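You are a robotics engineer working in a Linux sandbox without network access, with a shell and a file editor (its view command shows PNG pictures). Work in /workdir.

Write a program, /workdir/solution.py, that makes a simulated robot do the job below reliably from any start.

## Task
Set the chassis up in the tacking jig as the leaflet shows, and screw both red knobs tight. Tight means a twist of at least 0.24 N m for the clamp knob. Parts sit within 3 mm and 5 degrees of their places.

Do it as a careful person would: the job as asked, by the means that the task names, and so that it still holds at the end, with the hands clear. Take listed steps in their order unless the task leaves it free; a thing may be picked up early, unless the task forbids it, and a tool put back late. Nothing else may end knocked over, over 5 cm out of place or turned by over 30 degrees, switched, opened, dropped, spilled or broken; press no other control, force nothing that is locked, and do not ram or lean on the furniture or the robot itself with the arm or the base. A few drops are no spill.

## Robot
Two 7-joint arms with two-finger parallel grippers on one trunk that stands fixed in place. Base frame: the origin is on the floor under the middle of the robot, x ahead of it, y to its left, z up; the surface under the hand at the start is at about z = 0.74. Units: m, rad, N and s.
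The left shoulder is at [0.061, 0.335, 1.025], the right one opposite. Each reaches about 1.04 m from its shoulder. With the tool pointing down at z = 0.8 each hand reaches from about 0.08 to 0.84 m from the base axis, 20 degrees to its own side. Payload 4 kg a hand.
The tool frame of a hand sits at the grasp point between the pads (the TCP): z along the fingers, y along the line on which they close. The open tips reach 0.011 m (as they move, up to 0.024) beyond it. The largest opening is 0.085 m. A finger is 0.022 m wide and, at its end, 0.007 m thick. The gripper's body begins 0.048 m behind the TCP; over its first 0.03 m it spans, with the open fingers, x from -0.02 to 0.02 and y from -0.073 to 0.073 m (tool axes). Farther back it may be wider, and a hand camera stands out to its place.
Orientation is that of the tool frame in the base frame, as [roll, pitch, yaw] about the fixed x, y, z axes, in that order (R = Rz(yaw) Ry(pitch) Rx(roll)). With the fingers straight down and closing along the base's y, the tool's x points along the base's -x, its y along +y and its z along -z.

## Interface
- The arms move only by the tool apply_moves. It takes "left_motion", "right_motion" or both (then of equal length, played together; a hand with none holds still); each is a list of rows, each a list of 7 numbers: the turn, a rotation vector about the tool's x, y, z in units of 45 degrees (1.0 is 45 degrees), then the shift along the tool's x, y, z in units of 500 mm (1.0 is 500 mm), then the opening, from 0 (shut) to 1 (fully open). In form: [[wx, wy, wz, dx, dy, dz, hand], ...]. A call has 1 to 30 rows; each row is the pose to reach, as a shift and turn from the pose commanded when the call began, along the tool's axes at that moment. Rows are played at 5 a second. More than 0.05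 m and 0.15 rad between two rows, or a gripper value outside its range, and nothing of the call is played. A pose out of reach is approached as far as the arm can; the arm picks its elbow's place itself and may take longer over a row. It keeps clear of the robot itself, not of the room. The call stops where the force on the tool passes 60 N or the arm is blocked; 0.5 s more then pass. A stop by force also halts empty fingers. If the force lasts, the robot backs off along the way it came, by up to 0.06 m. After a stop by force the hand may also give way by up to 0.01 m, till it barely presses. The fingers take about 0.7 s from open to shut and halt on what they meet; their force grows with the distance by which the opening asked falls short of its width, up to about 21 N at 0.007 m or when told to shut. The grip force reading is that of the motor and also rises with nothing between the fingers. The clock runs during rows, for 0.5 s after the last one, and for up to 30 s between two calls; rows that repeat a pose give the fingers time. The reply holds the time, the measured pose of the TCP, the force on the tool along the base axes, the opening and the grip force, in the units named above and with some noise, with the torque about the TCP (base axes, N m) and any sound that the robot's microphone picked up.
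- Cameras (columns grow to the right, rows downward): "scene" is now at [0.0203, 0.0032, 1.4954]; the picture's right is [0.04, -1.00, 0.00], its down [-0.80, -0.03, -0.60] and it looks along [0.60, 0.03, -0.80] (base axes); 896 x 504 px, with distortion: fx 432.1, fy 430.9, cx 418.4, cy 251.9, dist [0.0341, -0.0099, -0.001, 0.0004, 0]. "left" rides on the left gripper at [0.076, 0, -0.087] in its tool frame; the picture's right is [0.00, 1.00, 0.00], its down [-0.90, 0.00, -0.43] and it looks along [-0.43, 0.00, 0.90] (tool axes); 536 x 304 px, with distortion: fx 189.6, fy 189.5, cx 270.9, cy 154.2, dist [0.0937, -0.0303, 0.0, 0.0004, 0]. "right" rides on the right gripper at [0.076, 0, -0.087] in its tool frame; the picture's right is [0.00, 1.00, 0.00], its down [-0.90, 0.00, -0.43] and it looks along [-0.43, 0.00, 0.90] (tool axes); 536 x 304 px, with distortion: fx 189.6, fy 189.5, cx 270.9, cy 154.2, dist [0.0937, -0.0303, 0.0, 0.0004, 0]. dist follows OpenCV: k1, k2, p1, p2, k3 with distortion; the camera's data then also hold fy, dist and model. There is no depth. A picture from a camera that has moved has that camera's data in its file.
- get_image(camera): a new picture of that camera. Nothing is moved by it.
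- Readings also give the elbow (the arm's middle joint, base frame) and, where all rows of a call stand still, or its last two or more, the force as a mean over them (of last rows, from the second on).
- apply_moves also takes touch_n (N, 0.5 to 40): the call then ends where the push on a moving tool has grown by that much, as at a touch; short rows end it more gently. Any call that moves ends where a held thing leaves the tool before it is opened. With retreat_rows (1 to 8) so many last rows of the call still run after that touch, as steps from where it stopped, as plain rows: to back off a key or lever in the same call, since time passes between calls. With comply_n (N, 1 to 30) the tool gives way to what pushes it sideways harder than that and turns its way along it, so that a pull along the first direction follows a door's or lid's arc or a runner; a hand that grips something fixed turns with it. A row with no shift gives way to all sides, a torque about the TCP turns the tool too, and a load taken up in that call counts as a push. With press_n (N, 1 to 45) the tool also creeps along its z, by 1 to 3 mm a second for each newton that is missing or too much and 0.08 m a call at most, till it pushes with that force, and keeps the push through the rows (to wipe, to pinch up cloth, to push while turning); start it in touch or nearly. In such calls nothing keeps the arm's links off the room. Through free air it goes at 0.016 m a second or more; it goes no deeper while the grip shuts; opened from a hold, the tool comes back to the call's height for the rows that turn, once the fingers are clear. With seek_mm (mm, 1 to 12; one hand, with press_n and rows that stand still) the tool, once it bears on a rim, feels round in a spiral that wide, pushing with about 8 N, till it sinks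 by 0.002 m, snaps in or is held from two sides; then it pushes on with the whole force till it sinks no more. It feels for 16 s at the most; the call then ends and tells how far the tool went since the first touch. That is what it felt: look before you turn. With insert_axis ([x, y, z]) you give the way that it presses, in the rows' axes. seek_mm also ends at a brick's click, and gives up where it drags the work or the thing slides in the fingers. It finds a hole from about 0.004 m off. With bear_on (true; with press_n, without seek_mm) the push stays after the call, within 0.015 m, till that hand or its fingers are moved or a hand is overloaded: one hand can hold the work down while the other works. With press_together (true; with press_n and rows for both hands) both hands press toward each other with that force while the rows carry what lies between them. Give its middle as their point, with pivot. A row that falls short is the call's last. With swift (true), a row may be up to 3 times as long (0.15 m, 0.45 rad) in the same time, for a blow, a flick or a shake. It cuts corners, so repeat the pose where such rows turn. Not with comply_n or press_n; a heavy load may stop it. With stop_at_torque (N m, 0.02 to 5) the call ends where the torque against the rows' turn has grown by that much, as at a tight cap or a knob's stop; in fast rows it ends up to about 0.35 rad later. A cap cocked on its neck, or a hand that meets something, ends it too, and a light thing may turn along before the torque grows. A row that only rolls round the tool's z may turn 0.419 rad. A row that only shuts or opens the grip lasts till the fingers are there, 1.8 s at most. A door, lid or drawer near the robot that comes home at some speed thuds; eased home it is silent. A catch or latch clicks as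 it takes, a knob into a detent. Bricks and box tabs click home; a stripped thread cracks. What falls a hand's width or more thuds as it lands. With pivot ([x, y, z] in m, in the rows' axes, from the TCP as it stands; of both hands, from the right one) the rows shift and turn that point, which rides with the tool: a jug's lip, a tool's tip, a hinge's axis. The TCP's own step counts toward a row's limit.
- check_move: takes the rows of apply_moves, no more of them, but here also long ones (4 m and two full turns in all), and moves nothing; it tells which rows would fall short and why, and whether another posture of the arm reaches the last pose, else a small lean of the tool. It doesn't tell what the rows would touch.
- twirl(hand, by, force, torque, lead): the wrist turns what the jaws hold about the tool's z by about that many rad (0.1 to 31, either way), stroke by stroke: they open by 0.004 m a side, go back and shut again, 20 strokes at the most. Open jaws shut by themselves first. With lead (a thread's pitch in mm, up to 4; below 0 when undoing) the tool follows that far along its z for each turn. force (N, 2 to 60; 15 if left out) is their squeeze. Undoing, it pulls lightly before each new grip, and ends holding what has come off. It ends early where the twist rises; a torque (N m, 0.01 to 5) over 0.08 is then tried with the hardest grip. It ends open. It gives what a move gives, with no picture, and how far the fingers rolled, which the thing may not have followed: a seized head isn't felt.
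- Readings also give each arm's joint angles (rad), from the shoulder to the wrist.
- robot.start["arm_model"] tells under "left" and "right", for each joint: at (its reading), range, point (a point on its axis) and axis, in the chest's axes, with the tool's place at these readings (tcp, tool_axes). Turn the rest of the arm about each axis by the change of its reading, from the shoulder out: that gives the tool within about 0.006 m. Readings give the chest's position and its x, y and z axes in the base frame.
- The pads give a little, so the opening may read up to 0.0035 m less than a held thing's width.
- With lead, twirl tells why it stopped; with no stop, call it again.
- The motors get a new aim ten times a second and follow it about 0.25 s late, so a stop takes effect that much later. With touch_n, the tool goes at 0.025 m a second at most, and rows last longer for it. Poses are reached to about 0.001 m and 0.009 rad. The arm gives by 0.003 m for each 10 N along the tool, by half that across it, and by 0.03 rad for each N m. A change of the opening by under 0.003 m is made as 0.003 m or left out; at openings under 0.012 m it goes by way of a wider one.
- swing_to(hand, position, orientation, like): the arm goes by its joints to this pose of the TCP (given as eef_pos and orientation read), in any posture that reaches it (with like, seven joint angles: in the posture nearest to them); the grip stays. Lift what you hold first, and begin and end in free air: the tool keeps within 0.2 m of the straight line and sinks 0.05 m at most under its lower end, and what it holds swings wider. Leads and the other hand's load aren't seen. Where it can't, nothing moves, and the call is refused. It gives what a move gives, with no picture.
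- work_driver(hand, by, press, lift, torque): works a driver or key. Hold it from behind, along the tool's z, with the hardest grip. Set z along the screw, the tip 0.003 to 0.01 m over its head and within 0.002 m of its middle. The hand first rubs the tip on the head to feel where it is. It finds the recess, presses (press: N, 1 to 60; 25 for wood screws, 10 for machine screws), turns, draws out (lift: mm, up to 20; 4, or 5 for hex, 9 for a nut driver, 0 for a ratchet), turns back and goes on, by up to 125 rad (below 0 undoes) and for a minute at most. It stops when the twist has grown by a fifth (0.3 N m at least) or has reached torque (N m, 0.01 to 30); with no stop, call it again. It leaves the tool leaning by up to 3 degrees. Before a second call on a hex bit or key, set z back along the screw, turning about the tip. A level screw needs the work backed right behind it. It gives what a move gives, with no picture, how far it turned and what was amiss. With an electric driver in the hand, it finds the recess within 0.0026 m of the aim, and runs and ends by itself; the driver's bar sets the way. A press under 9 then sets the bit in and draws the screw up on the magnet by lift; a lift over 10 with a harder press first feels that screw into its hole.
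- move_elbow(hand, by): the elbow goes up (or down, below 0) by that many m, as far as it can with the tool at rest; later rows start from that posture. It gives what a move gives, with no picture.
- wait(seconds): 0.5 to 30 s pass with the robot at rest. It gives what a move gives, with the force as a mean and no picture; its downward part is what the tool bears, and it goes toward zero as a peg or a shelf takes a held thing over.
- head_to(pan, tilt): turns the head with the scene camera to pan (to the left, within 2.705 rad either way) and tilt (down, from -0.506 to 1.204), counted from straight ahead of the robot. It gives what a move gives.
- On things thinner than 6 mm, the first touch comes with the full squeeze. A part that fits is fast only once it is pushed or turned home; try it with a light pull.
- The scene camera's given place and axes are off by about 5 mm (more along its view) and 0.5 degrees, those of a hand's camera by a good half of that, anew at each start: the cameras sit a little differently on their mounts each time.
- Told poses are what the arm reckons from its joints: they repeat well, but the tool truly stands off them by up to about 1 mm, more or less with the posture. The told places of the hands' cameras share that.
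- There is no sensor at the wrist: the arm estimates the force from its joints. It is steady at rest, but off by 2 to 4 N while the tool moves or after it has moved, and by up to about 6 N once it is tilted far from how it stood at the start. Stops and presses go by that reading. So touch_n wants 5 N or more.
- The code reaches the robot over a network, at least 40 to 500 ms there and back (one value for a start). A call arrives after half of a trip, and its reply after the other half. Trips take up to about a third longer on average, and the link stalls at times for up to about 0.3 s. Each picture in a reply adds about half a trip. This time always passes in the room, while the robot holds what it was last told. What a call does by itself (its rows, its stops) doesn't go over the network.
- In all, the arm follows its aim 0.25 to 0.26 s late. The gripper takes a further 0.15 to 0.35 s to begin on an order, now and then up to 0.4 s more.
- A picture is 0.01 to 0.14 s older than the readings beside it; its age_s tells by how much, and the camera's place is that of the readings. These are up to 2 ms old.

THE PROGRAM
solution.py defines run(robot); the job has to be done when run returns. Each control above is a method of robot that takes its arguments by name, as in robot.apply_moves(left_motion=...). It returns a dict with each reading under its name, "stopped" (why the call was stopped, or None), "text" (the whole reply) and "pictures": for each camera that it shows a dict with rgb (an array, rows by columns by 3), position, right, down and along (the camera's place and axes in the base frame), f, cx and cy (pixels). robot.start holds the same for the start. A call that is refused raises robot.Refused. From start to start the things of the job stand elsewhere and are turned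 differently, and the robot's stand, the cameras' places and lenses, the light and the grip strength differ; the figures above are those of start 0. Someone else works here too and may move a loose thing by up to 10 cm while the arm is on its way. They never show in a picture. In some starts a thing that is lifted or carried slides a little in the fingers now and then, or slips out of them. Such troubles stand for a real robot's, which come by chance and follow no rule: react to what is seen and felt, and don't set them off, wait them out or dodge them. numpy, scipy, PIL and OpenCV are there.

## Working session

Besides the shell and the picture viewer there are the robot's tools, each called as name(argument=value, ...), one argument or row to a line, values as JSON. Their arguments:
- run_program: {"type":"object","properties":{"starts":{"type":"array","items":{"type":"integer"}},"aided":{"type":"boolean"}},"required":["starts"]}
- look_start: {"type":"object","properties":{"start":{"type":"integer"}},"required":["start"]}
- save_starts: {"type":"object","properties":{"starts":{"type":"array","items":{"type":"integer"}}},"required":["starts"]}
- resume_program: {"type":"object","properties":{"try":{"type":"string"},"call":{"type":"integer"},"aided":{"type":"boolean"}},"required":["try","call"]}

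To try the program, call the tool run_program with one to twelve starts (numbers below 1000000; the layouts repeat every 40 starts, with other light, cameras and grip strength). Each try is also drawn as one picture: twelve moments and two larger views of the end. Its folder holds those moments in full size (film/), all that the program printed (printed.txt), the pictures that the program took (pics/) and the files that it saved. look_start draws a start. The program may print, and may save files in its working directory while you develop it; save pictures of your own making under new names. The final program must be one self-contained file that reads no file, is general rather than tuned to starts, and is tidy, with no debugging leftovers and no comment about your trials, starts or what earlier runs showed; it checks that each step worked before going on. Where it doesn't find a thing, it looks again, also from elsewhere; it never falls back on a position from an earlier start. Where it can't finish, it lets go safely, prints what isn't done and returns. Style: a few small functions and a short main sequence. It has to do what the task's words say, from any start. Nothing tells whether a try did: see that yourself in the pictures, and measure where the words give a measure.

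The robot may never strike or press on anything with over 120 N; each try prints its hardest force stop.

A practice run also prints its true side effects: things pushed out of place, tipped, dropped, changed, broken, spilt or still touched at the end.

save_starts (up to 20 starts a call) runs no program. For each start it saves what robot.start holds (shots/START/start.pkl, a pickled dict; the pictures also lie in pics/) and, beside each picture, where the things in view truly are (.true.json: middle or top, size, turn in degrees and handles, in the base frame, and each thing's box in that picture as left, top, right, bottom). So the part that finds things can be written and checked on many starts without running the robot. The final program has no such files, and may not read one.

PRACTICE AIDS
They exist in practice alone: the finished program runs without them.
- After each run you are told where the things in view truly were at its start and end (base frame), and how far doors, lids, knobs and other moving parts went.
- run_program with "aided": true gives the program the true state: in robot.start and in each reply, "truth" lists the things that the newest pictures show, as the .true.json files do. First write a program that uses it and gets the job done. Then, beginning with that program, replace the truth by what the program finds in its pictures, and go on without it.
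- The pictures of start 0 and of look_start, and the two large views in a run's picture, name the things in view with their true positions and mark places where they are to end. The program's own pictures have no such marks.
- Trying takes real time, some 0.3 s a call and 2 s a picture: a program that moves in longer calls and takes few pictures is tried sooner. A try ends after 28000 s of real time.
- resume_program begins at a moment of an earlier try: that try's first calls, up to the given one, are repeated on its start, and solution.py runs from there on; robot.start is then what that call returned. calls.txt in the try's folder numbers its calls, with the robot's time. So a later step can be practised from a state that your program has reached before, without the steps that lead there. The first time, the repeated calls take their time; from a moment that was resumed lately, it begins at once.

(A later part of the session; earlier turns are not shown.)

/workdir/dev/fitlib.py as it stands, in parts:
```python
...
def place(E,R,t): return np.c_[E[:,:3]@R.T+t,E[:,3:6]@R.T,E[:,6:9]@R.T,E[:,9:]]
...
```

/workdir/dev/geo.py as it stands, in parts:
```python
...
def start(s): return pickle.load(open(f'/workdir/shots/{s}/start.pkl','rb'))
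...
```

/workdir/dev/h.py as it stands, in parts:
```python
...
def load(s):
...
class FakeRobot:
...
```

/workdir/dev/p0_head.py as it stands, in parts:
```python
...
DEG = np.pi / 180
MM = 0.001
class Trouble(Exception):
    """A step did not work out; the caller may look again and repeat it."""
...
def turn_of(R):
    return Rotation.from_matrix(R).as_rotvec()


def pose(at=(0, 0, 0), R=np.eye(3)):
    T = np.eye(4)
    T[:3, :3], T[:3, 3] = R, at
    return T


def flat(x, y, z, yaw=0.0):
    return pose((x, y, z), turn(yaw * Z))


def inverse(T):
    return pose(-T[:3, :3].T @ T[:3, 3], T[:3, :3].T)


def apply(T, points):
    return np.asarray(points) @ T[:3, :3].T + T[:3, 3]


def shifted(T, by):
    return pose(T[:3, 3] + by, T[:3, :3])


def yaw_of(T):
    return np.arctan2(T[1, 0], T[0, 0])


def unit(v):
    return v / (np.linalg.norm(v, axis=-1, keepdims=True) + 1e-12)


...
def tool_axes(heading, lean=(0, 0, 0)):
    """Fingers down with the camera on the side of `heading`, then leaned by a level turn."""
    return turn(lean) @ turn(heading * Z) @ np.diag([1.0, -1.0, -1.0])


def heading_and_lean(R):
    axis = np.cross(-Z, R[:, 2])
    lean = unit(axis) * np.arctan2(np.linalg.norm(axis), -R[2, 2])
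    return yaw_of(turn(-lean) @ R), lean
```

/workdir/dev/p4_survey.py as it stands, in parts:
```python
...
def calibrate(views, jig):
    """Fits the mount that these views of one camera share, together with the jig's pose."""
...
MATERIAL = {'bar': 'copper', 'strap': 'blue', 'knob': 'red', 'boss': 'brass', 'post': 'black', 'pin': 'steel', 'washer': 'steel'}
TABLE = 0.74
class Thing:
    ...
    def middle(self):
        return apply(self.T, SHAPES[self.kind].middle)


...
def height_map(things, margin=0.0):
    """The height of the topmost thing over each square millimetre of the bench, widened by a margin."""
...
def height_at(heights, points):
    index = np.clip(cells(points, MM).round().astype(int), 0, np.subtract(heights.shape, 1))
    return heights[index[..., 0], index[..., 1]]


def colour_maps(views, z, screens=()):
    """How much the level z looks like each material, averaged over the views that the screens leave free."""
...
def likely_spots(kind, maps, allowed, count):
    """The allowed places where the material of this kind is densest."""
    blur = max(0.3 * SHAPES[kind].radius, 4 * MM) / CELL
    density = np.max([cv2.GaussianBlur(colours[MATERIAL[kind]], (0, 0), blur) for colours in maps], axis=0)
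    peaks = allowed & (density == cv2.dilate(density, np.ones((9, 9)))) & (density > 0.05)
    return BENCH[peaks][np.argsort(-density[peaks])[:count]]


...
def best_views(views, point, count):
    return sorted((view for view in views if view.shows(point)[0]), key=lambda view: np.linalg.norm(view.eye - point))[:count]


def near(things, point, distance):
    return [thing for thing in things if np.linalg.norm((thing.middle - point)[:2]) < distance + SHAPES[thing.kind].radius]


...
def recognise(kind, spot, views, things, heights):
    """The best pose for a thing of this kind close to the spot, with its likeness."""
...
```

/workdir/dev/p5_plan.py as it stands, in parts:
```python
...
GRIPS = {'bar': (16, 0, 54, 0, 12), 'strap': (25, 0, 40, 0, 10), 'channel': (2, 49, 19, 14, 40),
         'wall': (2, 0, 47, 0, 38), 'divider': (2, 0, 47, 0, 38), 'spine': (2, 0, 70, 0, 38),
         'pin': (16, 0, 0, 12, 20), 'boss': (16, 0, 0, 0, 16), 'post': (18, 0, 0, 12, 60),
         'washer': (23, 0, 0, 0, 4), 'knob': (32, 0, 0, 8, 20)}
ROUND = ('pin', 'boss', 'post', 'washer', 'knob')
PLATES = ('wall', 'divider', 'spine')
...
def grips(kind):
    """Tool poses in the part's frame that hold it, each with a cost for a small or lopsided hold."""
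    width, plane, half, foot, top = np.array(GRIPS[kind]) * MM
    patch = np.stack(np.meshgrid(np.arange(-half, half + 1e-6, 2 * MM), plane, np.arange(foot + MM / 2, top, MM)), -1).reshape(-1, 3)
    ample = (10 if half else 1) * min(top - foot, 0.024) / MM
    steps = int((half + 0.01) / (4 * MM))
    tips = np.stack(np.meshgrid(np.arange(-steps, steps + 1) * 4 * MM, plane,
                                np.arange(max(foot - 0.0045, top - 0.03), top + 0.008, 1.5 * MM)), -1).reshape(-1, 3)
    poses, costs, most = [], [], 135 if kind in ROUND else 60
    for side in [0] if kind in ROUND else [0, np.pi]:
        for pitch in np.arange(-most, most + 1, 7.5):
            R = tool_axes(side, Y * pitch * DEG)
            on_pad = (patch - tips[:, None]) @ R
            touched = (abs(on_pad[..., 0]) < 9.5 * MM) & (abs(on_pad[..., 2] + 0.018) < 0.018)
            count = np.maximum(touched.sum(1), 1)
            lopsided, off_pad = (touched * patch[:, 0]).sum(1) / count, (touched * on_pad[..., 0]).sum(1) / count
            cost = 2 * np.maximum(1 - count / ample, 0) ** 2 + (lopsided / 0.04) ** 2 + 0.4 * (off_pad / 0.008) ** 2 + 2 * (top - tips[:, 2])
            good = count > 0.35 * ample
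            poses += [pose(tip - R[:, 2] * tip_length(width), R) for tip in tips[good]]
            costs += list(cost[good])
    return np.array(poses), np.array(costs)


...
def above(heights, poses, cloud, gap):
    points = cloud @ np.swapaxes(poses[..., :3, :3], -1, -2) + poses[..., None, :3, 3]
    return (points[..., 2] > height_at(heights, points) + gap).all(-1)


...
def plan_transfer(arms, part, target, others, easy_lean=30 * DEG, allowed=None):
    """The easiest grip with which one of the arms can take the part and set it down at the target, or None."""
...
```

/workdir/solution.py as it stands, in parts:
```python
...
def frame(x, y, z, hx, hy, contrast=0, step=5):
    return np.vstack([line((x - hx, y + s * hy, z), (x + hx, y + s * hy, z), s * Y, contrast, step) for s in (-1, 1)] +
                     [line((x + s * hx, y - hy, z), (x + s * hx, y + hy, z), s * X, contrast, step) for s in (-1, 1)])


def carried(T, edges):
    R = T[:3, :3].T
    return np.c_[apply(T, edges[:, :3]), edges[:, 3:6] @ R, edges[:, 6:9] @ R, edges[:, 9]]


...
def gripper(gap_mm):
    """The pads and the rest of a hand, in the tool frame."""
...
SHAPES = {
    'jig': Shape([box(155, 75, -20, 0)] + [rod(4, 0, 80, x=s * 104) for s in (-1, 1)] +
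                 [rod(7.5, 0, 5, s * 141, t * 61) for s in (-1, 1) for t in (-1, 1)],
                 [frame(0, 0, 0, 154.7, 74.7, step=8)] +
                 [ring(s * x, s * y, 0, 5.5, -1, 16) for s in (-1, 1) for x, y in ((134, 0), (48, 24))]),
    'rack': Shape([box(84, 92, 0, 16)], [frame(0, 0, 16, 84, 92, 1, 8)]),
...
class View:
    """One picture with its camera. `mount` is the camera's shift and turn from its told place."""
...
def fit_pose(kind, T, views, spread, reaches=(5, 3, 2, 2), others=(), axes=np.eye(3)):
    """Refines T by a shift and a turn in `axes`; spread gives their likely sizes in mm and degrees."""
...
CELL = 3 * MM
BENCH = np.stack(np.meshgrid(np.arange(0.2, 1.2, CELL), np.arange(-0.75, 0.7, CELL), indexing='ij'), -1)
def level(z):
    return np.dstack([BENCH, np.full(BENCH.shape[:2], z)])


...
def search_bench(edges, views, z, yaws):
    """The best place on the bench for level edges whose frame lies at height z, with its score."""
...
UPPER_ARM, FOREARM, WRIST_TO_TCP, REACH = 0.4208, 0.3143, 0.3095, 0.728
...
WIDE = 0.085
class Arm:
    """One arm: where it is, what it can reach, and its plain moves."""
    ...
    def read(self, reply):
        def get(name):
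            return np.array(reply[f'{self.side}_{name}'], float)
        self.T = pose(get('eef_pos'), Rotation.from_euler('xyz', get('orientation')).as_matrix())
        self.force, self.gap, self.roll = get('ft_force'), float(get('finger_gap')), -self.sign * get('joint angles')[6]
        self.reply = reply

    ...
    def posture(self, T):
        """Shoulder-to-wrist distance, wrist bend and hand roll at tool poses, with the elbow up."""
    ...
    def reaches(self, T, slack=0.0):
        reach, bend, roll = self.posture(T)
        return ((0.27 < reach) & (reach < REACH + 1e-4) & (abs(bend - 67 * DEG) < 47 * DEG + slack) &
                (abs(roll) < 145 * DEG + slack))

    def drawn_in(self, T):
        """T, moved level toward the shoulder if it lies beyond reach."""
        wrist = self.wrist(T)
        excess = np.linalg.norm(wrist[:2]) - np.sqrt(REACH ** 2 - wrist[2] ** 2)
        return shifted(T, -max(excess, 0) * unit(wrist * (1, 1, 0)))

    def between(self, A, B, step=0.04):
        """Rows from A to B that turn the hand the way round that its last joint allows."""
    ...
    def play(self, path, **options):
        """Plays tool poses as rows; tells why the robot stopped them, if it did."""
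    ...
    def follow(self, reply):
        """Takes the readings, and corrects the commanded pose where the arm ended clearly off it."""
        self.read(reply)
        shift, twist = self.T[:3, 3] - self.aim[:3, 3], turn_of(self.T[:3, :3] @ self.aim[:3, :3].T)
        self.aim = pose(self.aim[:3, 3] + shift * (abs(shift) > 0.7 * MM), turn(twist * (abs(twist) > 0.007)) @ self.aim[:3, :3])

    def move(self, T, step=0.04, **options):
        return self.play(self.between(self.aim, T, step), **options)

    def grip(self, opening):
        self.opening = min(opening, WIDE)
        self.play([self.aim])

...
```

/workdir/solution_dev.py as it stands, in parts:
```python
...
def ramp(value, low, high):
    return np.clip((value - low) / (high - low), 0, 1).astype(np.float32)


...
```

```bash
cd /workdir/dev; python - <<'E'
s=open('p5_plan.py').read()
s=s.replace("np.arange(max(foot - 0.0045, top - 0.03), top + 0.008, 1.5 * MM)","np.arange(max(foot - 0.0045, top - 0.028), top + 0.008, (1 if top - foot < 0.02 else 2) * MM)")
s=s.replace("for pitch in np.arange(-most, most + 1, 7.5):","for pitch in [-4, 4, *np.arange(-most, most + 1, 7.5)]:")
s=s.replace("(abs(on_pad[..., 2] + 0.018) < 0.018)","(abs(on_pad[..., 2] + 0.019) < 0.0178)")
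open('p5_plan.py','w').write(s)
E
cat > p6_move.py <<'E'


# ---------------------------------------------------------------- getting about

class Cell:
    """The robot and what it knows of the bench."""

    def __init__(self, robot):
        self.robot, self.arms = robot, [Arm(robot, 'left'), Arm(robot, 'right')]
        self.things, self.jig = [], None

    def besides(self, part):
        return [thing for thing in self.things if thing is not part]

    def loose(self, *kinds):
        return [thing for thing in self.things if thing.kind in (kinds or GRIPS) and not thing.placed]


def bulk(arm):
    """Points on the hand and its load, in the tool frame."""
    clouds = [shape.cloud for gap in {arm.gap, max(arm.gap, arm.opening)} for shape in gripper(round(gap / MM))]
    return np.vstack(clouds + ([apply(arm.hold, SHAPES[arm.load.kind].cloud)] if arm.load else []))


def route(cell, arm, T):
    """Rows that go up, across and down to T, no higher than the things on the bench require."""
    heights, cloud = height_map(cell.besides(arm.load), 0.011), bulk(arm)
    for z in np.arange(max(arm.aim[2, 3], T[2, 3]), 1.2, 0.012):
        A, B = (arm.drawn_in(shifted(P, Z * (z - P[2, 3]))) for P in (arm.aim, T))
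        out = ((A + B)[:3, 3] / 2 - arm.shoulder) * (1, 1, 0)
        ways = [arm.between(A, B)]
        for P in (A, B):
            via = pose(arm.shoulder * (1, 1, 0) + 0.52 * unit(out) + z * Z, tool_axes(heading_and_lean(P[:3, :3])[0]))
            ways.append(arm.between(A, via) + arm.between(via, B))
        for way in ways[:1 if np.linalg.norm(A - B) < 0.2 and z < 1.0 else 3]:
            if arm.reaches(np.array(way), 12 * DEG).all() and above(heights, np.array([A] + way), cloud, 0.012).all():
                return arm.between(arm.aim, A, 0.025) + [A] + way + [B] + arm.between(B, T, 0.025)
    raise Trouble('no free way for the arm')


def travel(cell, arm, T):
    for other in cell.arms:
        if other is not arm and not other.parked:
            park(cell, other)
    arm.parked = False
    drive(arm, route(cell, arm, T))


def drive(arm, path):
    stopped = arm.play(path)
    if stopped or np.linalg.norm(arm.T[:3, 3] - path[-1][:3, 3]) > 0.006:
        log('drive', arm.side, arm.T[:3, 3], path[-1][:3, 3], arm.reply[arm.side + '_joint angles'], arm.reply['text'][:300])  #DBG
        raise Trouble(f'the {arm.side} arm did not get through: {stopped or "out of reach"}')


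def park(cell, arm):
    T = pose((0.33, arm.sign * 0.52, 1.0), tool_axes(0))
    drive(arm, route(cell, arm, T) if cell.things else arm.between(arm.aim, T))
    arm.parked = True


def facing_axes(arm, point):
    """Tool axes with which the arm looks at a point with ease."""
    out = (point - arm.shoulder) * (1, 1, 0)
    lean = np.clip((np.linalg.norm(out) - 0.62) / WRIST_TO_TCP, 0.2, 0.8)
    return tool_axes(np.arctan2(out[1], out[0]), lean * np.cross(unit(out), Z))


def nearer_arm(cell, point):
    return min(cell.arms, key=lambda arm: np.linalg.norm(point - arm.shoulder))


def close_views(cell, arm, point, R, distance=0.075):
    """Two views of a point with the tool axes R: one from aside, and then one along the fingers."""
    heights, cloud, views = height_map(cell.besides(arm.load), 0.008), bulk(arm), []
    for offsets in ([(-0.04, 0.055, -0.02), (-0.04, -0.055, -0.02), (0, 0.055, -0.03), (0, -0.055, -0.03)], [(0, 0, 0)]):
        options = [arm.drawn_in(pose(point + R @ (offset - Z * (distance + more)) + Z * more, R))
                   for more in np.arange(0, 0.16, 0.01) for offset in offsets]
        T = next((T for T in options if arm.reaches(T, 8 * DEG) and above(heights, T, cloud, 0.008)), None)
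        if T is not None:
            travel(cell, arm, T)
            views.append(arm.look())
    return views
E
cat > p7_survey.py <<'E'


# ---------------------------------------------------------------- surveying

IN_RACK = [('wall', flat(-0.02, 0.057, 0.008)), ('wall', flat(-0.02, 0.019, 0.008)), ('divider', flat(-0.02, -0.019, 0.008)),
           ('divider', flat(-0.02, -0.057, 0.008)), ('spine', flat(0.064, 0, 0.008, np.pi / 2))]
ON_BLOCK = np.array([(0.026, -0.025, 0), (0.078, -0.025, 0)])


def find_jig(cell):
    """Finds the jig in the first pictures, and sets each hand's camera right by it."""
    pictures = cell.robot.start['pictures']
    views = [View(pictures['scene'])] + [View(pictures[arm.side], tool=arm.T) for arm in cell.arms]
    for arm in cell.arms:
        park(cell, arm)
    views.append(View(cell.robot.get_image(camera='scene')['pictures']['scene']))
    rough = search_bench(SHAPES['jig'].marks, views, TABLE + 0.02, range(-120, -59, 2))[1]
    found = []
    for arm in cell.arms:
        views = []
        for heading, ahead, aside in ((105, 35, 0), (50, 20, 25), (-20, 40, 0), (-80, 10, 0), (-140, 25, -15)):
            out = unit((rough[:3, 3] - arm.shoulder) * (1, 1, 0))
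            R = tool_axes(arm.sign * heading * DEG, (ahead * np.cross(out, Z) + aside * arm.sign * out) * DEG)
            T = pose(rough[:3, 3] - 0.17 * R[:, 2], R)
            travel(cell, arm, arm.drawn_in(shifted(T, Z * max(0.91 - T[2, 3], 0))))
            views.append(arm.look())
        T, share = calibrate(views, search_bench(SHAPES['jig'].marks, views, TABLE + 0.02, range(-120, -59, 2))[1])
        log('cal', arm.side, T[:3, 3] * 1000, yaw_of(T) / DEG, share, arm.mount * 1000)  #DBG
        if share < 0.6:
            raise Trouble('the jig was not found')
        found.append(T)
    cell.jig = flat(*(found[0] + found[1])[:3, 3] / 2, yaw_of(found[0] + found[1]))
    cell.things.append(Thing('jig', cell.jig))


def sweep(cell):
    """Views of the whole bench from both hands, high enough to clear anything on it."""
    views, rows = [], ((-0.22, 12), (-0.09, 18), (0.03, 25), (0.14, 38))
    for arm, columns in zip(cell.arms, ((-0.08, -0.32), (0.18, 0.42))):
        arm.opening = WIDE
        for right, order in zip(columns, (1, -1)):
            for ahead, lean in rows[::order]:
                T = pose(apply(cell.jig, (right, ahead, 0.17)), tool_axes(0, -Y * lean * DEG))
                travel(cell, arm, arm.drawn_in(T))
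                views.append(arm.look())
    return views


def find_large(cell, kind, views, yaws, allowed, extra=()):
    score, T = search_bench(np.vstack([SHAPES[kind].marks, *extra]), views, TABLE, yaws, allowed)
    if kind in ('rack', 'block', 'channel'):
        T = fit_pose(kind, T, best_views(views, T[:3, 3], 5), (4, 4, 0, 0, 0, 2))[0]
    log('large', kind, round(score, 2), T[:2, 3], round(yaw_of(T) / DEG))  #DBG
    if score > 0.25:
        cell.things.append(Thing(kind, T))
        return T


def find_small(cell, kind, views, spots):
    """Adds the missing parts of a kind from among the spots; looks closely where the views leave doubt."""
    def new(found):
        kept = [thing for thing in cell.things if thing.kind == kind]
        for score, T in sorted(found, key=lambda f: -f[0]):
            part = Thing(kind, T)
            if score > 0.3 and all(np.linalg.norm(part.middle - other.middle) > 0.015 for other in kept):
                kept.append(part)
                yield score, part

    heights, missing = height_map(cell.things), 2 - sum(thing.kind == kind for thing in cell.things)
    found = list(new(recognise(kind, spot, views, cell.things, heights) for spot in spots))
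    log('small', kind, [(round(s, 2), p.middle, round(tilt_of(p.T) / DEG)) for s, p in found[:4]])  #DBG
    scores = [score for score, _ in found] + [0] * 3
    if scores[missing - 1] < max(0.6, scores[missing] + 0.12):
        again = []
        for score, part in found[:missing + 3]:
            if score < 0.68:
                arm = nearer_arm(cell, part.middle)
                close = close_views(cell, arm, part.middle, facing_axes(arm, part.middle), 0.11)
                score, part.T = recognise(kind, part.middle[:2], close, cell.things, heights)
            again.append((score, part.T))
        found = list(new(again))
        log('  close', kind, [(round(s, 2), p.middle, round(tilt_of(p.T) / DEG)) for s, p in found])  #DBG
    cell.things += [part for score, part in found[:missing] if score > 0.42]


def survey(cell):
    """Looks over the bench and finds anew everything that is not yet in its place."""
    views = sweep(cell)
    cell.things = [thing for thing in cell.things if thing.placed or thing.kind == 'jig']
    right, ahead, _ = np.moveaxis(apply(inverse(cell.jig), level(TABLE)), -1, 0)
    bench = (abs(right - 0.03) < 0.62) & (-0.37 < ahead) & (ahead < 0.41)

    def bare(margin):
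        return bench & (height_at(height_map(cell.things, margin), BENCH) < TABLE + MM)

    find_large(cell, 'leaflet', views, range(-110, -69, 2), bench & (0.12 < ahead) & (ahead < 0.3))
    blue = cv2.GaussianBlur(colour_maps(views, TABLE + 0.04)['blue'], (0, 0), 12)
    find_large(cell, 'bin', views, range(-120, -59, 3), bench * ramp(blue, 0.2, 0.8))
    screens = [thing for thing in cell.things if thing.kind in ('leaflet', 'bin')]
    rack = find_large(cell, 'rack', views, range(0, 360, 3), bare(0.03), [carried(T, SHAPES[kind].marks[::3]) for kind, T in IN_RACK])
    block = find_large(cell, 'block', views, range(0, 360, 3), bare(0.03))
    if not any(thing.kind == 'channel' for thing in cell.things):
        find_large(cell, 'channel', views, range(0, 180, 3), bare(0.03))
    for kind, T in IN_RACK if rack is not None else ():
        T, share = fit_pose(kind, rack @ T, best_views(views, rack[:3, 3], 4), (2, 2, 0, 0, 0, 1), (3, 2, 2))
        log('plate', kind, round(share, 2))  #DBG
        if share > 0.45:
            cell.things.append(Thing(kind, T))
    maps = [colour_maps(views, TABLE + z, screens) for z in (0.01, 0.028, 0.05)]
    allowed = bench & (height_at(height_map(screens, 0.006), BENCH) < TABLE + MM)
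    for kind in MATERIAL:
        if sum(thing.kind == kind for thing in cell.things) < 2:
            spots = likely_spots(kind, maps, allowed, 12 if kind == 'pin' else 6)
            if kind == 'washer' and block is not None:
                spots = np.vstack([apply(block, ON_BLOCK)[:, :2], spots])
            find_small(cell, kind, views, spots)
E
cat > p8_work.py <<'E'


# ---------------------------------------------------------------- handling parts

def seats(right, ahead, height, yaw=0):
    return [flat(s * right * MM, s * ahead * MM, height * MM, (yaw + 90 - 90 * s) * DEG) for s in ((-1, 1) if right else (1,))]


# The leaflet's steps: the part, its seats on the jig, and how far above its seat it first meets the others.
STEPS = [('bar', seats(72, 0, -4, 90), 0.004), ('pin', seats(48, 24, -12), 0.012), ('channel', seats(0, 0, 8), 0.024),
         ('boss', seats(48, 24, 10), 0.022), ('wall', seats(72, 0, 10, 90), 0.038), ('divider', seats(24, 0, 10, 90), 0.038),
         ('spine', seats(0, 0, 10), 0.038), ('post', seats(134, 0, -12), 0.012), ('strap', seats(105, 0, 48), 0.032),
         ('washer', seats(104, 0, 58), 0.022), ('knob', seats(104, 0, 62), 0.018)]
RELEASE_ABOVE = {'washer': 0.003, 'knob': 0.018}
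TOUCH = 7


def look_again(cell, part, plan):
    """Finds the part closely from where the hand will come down on it."""
    arm, others = plan.arm, cell.besides(part)
    arm.opening = max(plan.opening, 0.04)
    views = close_views(cell, arm, part.middle, plan.pick[:3, :3], 0.075 if part.kind in MATERIAL else 0.11)
    if part.kind in MATERIAL:
        score, T = recognise(part.kind, part.middle[:2], views, others, height_map(others))
    else:
        T, score = fit_pose(part.kind, part.T, views, (3, 3, 0.3, 0, 0, 2), (5, 3, 2, 2), near(others, part.middle, 0.05))
    log('again', part.kind, round(score, 2), (Thing(part.kind, T).middle - part.middle) * 1000, 'tilt', round(tilt_of(T) / DEG), len(views))  #DBG
    if score < 0.42:
        raise Trouble(f'the {part.kind} is no longer where it was')
    part.T = T


def take(cell, part, plan):
    arm, width = plan.arm, GRIPS[part.kind][0] * MM
    arm.opening = plan.opening
    depth = apply(part.T, SHAPES[part.kind].cloud)[:, 2].max() - apply(plan.pick, gripper(round(arm.opening / MM))[0].cloud)[:, 2].min()
    travel(cell, arm, arm.drawn_in(shifted(plan.pick, Z * (depth + 0.008))))
    stopped = arm.move(plan.pick, 0.005, touch_n=TOUCH)
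    log('down', (arm.T[:3, 3] - plan.pick[:3, 3]) * 1000, stopped)  #DBG
    if arm.T[2, 3] > plan.pick[2, 3] + 0.002:
        raise Trouble(f'the fingers met something beside the {part.kind}')
    arm.grip(0)
    log('gap', arm.gap, arm.force)  #DBG
    if not max(width - 0.004, 0.001) < arm.gap < width + 0.0025:
        raise Trouble(f'the fingers missed the {part.kind}')
    hold = inverse(arm.T) @ part.T
    arm.load, arm.hold = part, shifted(hold, Y * ((inverse(plan.pick) @ part.T)[1, 3] - hold[1, 3]))
    drive(arm, arm.between(arm.aim, shifted(arm.aim, Z * 0.02), 0.005))


def check_hold(arm, view):
    """Measures how the load sits in the fingers."""
    kind = arm.load.kind
    spread = (2, 0.7, 0.7, 3, 2, 1) if kind == 'channel' else (1.5, 0.7, 0.5, 0.5, 2, 0.7)
    T, share = fit_pose(kind, arm.T @ arm.hold, [view], spread, (6, 4, 3, 2, 2), axes=arm.T[:3, :3])
    hold = inverse(arm.T) @ T
    log('hold', round(share, 2), (apply(hold, SHAPES[kind].middle) - apply(arm.hold, SHAPES[kind].middle)) * 1000, turn_of(hold[:3, :3] @ arm.hold[:3, :3].T) / DEG, arm.gap)  #DBG
    keep(view, kind, T, 'hold')  #DBG
    arm.hold = hold


def line_up(cell, arm, target, entry):
    """Brings the load just over its way in; gives the target as this arm sees it there."""
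    jig, views = cell.jig, []
    for height in (entry + 0.03, entry + 0.006):
        T = arm.drawn_in(shifted(jig @ inverse(cell.jig) @ target, Z * height) @ inverse(arm.hold))
        drive(arm, arm.between(arm.aim, T, 0.01)) if views else travel(cell, arm, T)
        views.append(arm.look())
        check_hold(arm, views[-1])
        hiding = [thing for thing in cell.things if thing.placed] + [Thing(arm.load.kind, arm.T @ arm.hold)]
        jig, share = fit_pose('jig', cell.jig, views, (2, 2, 0.7, 0.1, 0.1, 0.3), (5, 3, 2, 2), hiding)
        log('jig', round(share, 2), (jig @ inverse(cell.jig) @ target - target)[:3, 3] * 1000, (yaw_of(jig) - yaw_of(cell.jig)) / DEG)  #DBG
    return jig @ inverse(cell.jig) @ target


def lower(arm, target, start):
    """Lowers the load from `start` above the target until it touches; gives how far above the target it then is."""
    T = target @ inverse(arm.hold)
    drive(arm, arm.between(arm.aim, arm.drawn_in(shifted(T, Z * start)), 0.005))
    stopped = arm.move(shifted(T, -Z * 1.5 * MM), 0.003, touch_n=TOUCH)
    log('lower', (arm.T @ arm.hold - target)[:3, 3] * 1000, turn_of(arm.T[:3, :3] @ T[:3, :3].T) / DEG, arm.force, str(stopped)[:40])  #DBG
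    return arm.T[2, 3] - T[2, 3]


def feel_in(arm, target):
    down = -arm.aim[2, :3]
    arm.play([arm.aim] * 3, press_n=10, seek_mm=3, insert_axis=down.tolist())
    log('seek', (arm.T @ arm.hold - target)[:3, 3] * 1000, arm.force, arm.reply['stopped'], arm.reply['text'][:260])  #DBG
    return (arm.T @ arm.hold - target)[2, 3]


def let_go(arm, opening):
    part = arm.load
    part.T = arm.T @ arm.hold
    arm.load = None
    arm.grip(opening)
    drive(arm, arm.between(arm.aim, shifted(arm.aim, Z * 0.03), 0.01))


def screw_tight(arm):
    for _ in range(8):
        arm.follow(arm.robot.twirl(hand=arm.side, by=31, lead=1.25, torque=0.3))
        log('twirl', arm.T[:3, 3], arm.reply['stopped'], arm.reply['text'][:400])  #DBG
        if arm.reply['stopped']:
            break


def check_seat(cell, arm, part, seat):
    views = close_views(cell, arm, apply(seat, SHAPES[part.kind].middle), arm.aim[:3, :3], 0.09)
    others = [thing for thing in cell.besides(part) if thing.placed or thing.kind == 'jig']
    T, share = fit_pose(part.kind, seat, views, (2, 2, 2, 3, 3, 3), (4, 3, 2, 2), others)
    log('seat', part.kind, round(share, 2), (Thing(part.kind, T).middle - Thing(part.kind, seat).middle) * 1000, turn_of(T[:3, :3] @ seat[:3, :3].T) / DEG)  #DBG
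    keep(views[-1], part.kind, T, 'seat')  #DBG
    part.T, part.placed = seat, True


def transfer(cell, part, target, entry=None, **wishes):
    """Takes the part to a target on the table or, with an entry height, to its seat in the jig."""
    aim = shifted(target, Z * RELEASE_ABOVE.get(part.kind, 0)) if entry else target
    plan = plan_transfer(cell.arms, part, aim, cell.besides(part), **wishes)
    look_again(cell, part, plan)
    plan = plan_transfer([plan.arm], part, aim, cell.besides(part), **wishes)
    if plan is None:
        return
    arm = plan.arm
    log('PLAN', part.kind, arm.side, round(plan.cost, 2), 'lean', np.arcsin([plan.pick[2, 0], plan.place[2, 0]]) / DEG, 'head', round(yaw_of(plan.pick) / DEG), round(yaw_of(plan.place) / DEG), (inverse(part.T) @ plan.pick)[:3, 3] * 1000, 'to', target[:3, 3], arm.reply['time'])  #DBG
    aim = plan.place @ inverse(plan.pick) @ part.T
    take(cell, part, plan)
    if entry is None:
        travel(cell, arm, arm.drawn_in(shifted(aim, Z * 0.025) @ inverse(arm.hold)))
        check_hold(arm, arm.look())
        lower(arm, aim, 0.008)
        let_go(arm, plan.opening)
        part.T = flat(*part.T[:2, 3], TABLE, yaw_of(target))
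        return
    way_in = entry - RELEASE_ABOVE.get(part.kind, 0)
    aim = line_up(cell, arm, aim, way_in)
    short = lower(arm, aim, way_in + 0.003)
    if short > 2 * MM or part.kind == 'knob':
        short = feel_in(arm, aim)
    if part.kind == 'knob':
        screw_tight(arm)
    let_go(arm, plan.opening)
    check_seat(cell, arm, part, target)


def free_spots(cell, part):
    """Bare places on the table that both arms reach, the handiest first."""
    bare = height_at(height_map(cell.besides(part)), BENCH) < TABLE + MM
    room = cv2.distanceTransform(bare.astype(np.uint8), cv2.DIST_L2, 5) * CELL - SHAPES[part.kind].radius
    cost = np.linalg.norm(BENCH - (0.46, 0), axis=2) + 4 * np.maximum(0.055 - room, 0) + (BENCH[..., 0] < cell.jig[0, 3] - 0.29) + (room < 0.015)
    for _ in range(4):
        spot = BENCH[np.unravel_index(cost.argmin(), cost.shape)]
        cost[np.linalg.norm(BENCH - spot, axis=2) < 0.08] = np.inf
        yield spot


def find_stopover(cell, part, goal=None, **wishes):
    """A pose on the table to which the part can be brought, and from which it can go on to the goal."""
    others, options = cell.besides(part), []
    for spot in free_spots(cell, part):
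        for yaw in [0] if part.kind in ROUND else range(0, 360 if part.kind == 'strap' else 180, 45):
            stop = flat(*spot, TABLE, yaw * DEG)
            plans = [plan_transfer(cell.arms, part, stop, others, 45 * DEG)]
            if plans[0] and goal is not None:
                plans.append(plan_transfer(cell.arms, Thing(part.kind, stop), goal, others, **wishes))
            if all(plans):
                options.append((sum(plan.cost for plan in plans), plans[-1].cost, stop))
        if options:
            return min(options, key=lambda option: option[0])[1:]
    return np.inf, None


def upright_grips(poses):
    return (poses[:, 2, 2] < -np.cos(5 * DEG)) & (abs(poses[:, 0, 3]) < 2 * MM)


def on_jig(cell, part):
    return (abs(apply(inverse(cell.jig), part.middle)[:2]) < (0.16, 0.08)).all()


def advance(cell, kind, seat, entry):
    """Does the next thing that brings a part of this kind to the seat."""
    if not cell.loose(kind):
        raise Trouble(f'no {kind} was found')
    goal = cell.jig @ seat
    part = min(cell.loose(kind), key=lambda part: np.linalg.norm(part.middle - goal[:3, 3]))
    for other in cell.loose():
        if other is not part and on_jig(cell, other):
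            return transfer(cell, other, find_stopover(cell, other)[1], easy_lean=45 * DEG)
    wishes = {'allowed': upright_grips} if kind == 'knob' else {}
    aim = shifted(goal, Z * RELEASE_ABOVE.get(kind, 0))
    plan = plan_transfer(cell.arms, part, aim, cell.besides(part), **wishes)
    if kind not in PLATES and (plan is None or plan.cost > 1.6):
        cost, stop = find_stopover(cell, part, aim, **wishes)
        if stop is not None and (plan is None or cost < plan.cost - 1):
            return transfer(cell, part, stop, easy_lean=45 * DEG)
    if plan is None:
        raise Trouble(f'no grip was found for the {kind}')
    transfer(cell, part, goal, entry, **wishes)


def run(robot):
    cell = Cell(robot)
    start_log(cell)  #DBG
    try:
        find_jig(cell)
        survey(cell)
        for kind, places, entry in STEPS:
            for k, seat in enumerate(places):
                for _ in range(6):
                    if sum(thing.placed and thing.kind == kind for thing in cell.things) <= k:
                        advance(cell, kind, seat, entry)
        for arm in cell.arms:
            park(cell, arm)
    except Trouble as trouble:
        print(trouble)
    finally:  #DBG
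        end_log(cell)  #DBG
E
cat > p9_debug.py <<'E'


import pickle, time, os  #DBG
np.set_printoptions(precision=2, suppress=True, linewidth=200)  #DBG
KEPT, LOOKS, STATE = [], [], {}  #DBG
def log(*a):  #DBG
    with open('log.txt', 'a') as f: print(f'[{len(LOOKS)}]', *[round(float(x), 4) if isinstance(x, (float, np.floating)) else x for x in a], file=f)  #DBG
def keep(view, kind, T, tag): KEPT.append((getattr(view, 'index', -1), kind, T.copy(), tag))  #DBG
def start_log(cell):  #DBG
    STATE['t0'] = time.time(); plain = Arm.look  #DBG
    def look(arm):  #DBG
        v = plain(arm); v.index = len(LOOKS)  #DBG
        LOOKS.append(dict(rgb=v.rgb.astype(np.uint8), told=v.told, focal=v.focal, centre=v.centre, dist=v.dist, mount=arm.mount, tool=v.tool, gap=v.gap, side=arm.side, hold=arm.hold, load=arm.load and arm.load.kind, things=[(t.kind, t.T, t.placed) for t in cell.things], reply={k: x for k, x in arm.reply.items() if k.startswith(arm.side) or k == 'time'}))  #DBG
        return v  #DBG
    Arm.look = look  #DBG
def end_log(cell):  #DBG
    pickle.dump((LOOKS, KEPT, cell.jig), open('looks.pkl', 'wb')); log('END', round(time.time() - STATE['t0']))  #DBG
    print('placed', sum(t.placed for t in cell.things), 'jig', cell.jig is not None and cell.jig[:2, 3] * 1000)  #DBG
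E
python - <<'E'
s=open('p0_head.py').read()
s=s.replace("def unit(v):","def tilt_of(T):\n    return np.arccos(np.clip(T[2, 2], -1, 1))\n\n\ndef unit(v):")
open('p0_head.py','w').write(s)
E
cat > build.sh <<'E'
#!/bin/sh
# build.sh: debug build; build.sh final: strips the #DBG lines
cd /workdir/dev
if [ "$1" = final ]; then cat p[0-8]_*.py | grep -v '#DBG' > ../solution.py; else cat p[0-9]_*.py > ../solution.py; fi
python -c "import ast;ast.parse(open('../solution.py').read())" && wc -l ../solution.py
E
chmod +x build.sh; mv p4_survey.py p4_find.py; ./build.sh; python - <<'E'
exec(open('/workdir/dev/h.py').read())
r=FakeRobot(0)
for jig in ([.62,-.05,.76],[.62,.15,.76],[.72,.1,.76],[.67,-.05,.76]):
  for arm in (Arm(r,'left'),Arm(r,'right')):
    o=[]
    for heading, ahead, aside in ((105, 35, 0), (50, 20, 25), (-20, 40, 0), (-80, 10, 0), (-140, 25, -15)):
        out = unit((np.array(jig) - arm.shoulder) * (1, 1, 0))
        R = tool_axes(arm.sign * heading * DEG, (ahead * np.cross(out, Z) + aside * arm.sign * out) * DEG)
        T = pose(jig - 0.17 * R[:, 2], R); T2=arm.drawn_in(shifted(T, Z * max(0.91 - T[2, 3], 0)))
        o.append((int(arm.reaches(T2,8*DEG)),round(np.linalg.norm(T2-T)*1000),*[round(a/DEG) for a in arm.posture(T2)[1:]]))
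    print(arm.side,o)
E
```

```text
1212 ../solution.py
left [(0, 11, 7, 140), (1, 6, 55, 127), (0, 20, 4, -165), (1, 0, 63, -45), (1, 2, 37, -145)]
right [(0, 11, 3, -132), (1, 6, 52, -125), (0, 20, 8, 173), (1, 0, 57, 53), (0, 2, 34, 159)]
left [(0, 11, 1, -57), (1, 6, 50, 121), (0, 20, 12, 178), (1, 0, 52, -62), (0, 2, 32, -173)]
right [(1, 11, 13, -146), (1, 6, 61, -125), (0, 20, 2, -21), (1, 0, 74, 39), (1, 2, 42, 131)]
left [(0, 11, 9, 125), (1, 6, 57, 109), (0, 20, 2, 180), (1, 0, 66, -60), (1, 2, 38, -157)]
right [(1, 11, 18, -138), (1, 6, 67, -111), (0, 20, 7, -13), (1, 11, 87, 47), (1, 2, 48, 133)]
left [(1, 11, 11, 137), (1, 6, 59, 119), (0, 20, 0, -168), (1, 0, 70, -48), (1, 2, 40, -142)]
right [(0, 11, 6, -130), (1, 6, 55, -117), (0, 20, 4, 175), (1, 0, 62, 55), (1, 2, 37, 155)]
```

```bash
cd /workdir; ls; ls dev runs; wc -l dev/p*.py; cat dev/build.sh
```

```text
dev
pics
runs
shots
solution.py
solution_dev.py
start0
v
dev:
arm1.py
build.sh
cal0.pkl
core0.py
fitlib.py
geo.py
h.py
jigs.pkl
m1.py
m2.py
p0_head.py
p1_shapes.py
p2_vision.py
p3_arm.py
p4_find.py
p5_plan.py
p6_move.py
p7_survey.py
p8_work.py
p9_debug.py
show.py
t1.py
t2.py
t3.py
t4.py
t5.py
x_survey.py

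runs:
003_start0
004_start0
005_start0
006_start0
007_start0
008_start8
009_start5
010_start5
011_start0
011_start10
011_start15
011_start18
011_start22
011_start24
011_start25
011_start26
011_start38
011_start39
011_start7
011_start9
   74 dev/p0_head.py
  160 dev/p1_shapes.py
  218 dev/p2_vision.py
   85 dev/p3_arm.py
  129 dev/p4_find.py
  110 dev/p5_plan.py
   83 dev/p6_move.py
  116 dev/p7_survey.py
  219 dev/p8_work.py
   18 dev/p9_debug.py
 1212 total
#!/bin/sh
# build.sh: debug build; build.sh final: strips the #DBG lines
cd /workdir/dev
if [ "$1" = final ]; then cat p[0-8]_*.py | grep -v '#DBG' > ../solution.py; else cat p[0-9]_*.py > ../solution.py; fi
python -c "import ast;ast.parse(open('../solution.py').read())" && wc -l ../solution.py
```

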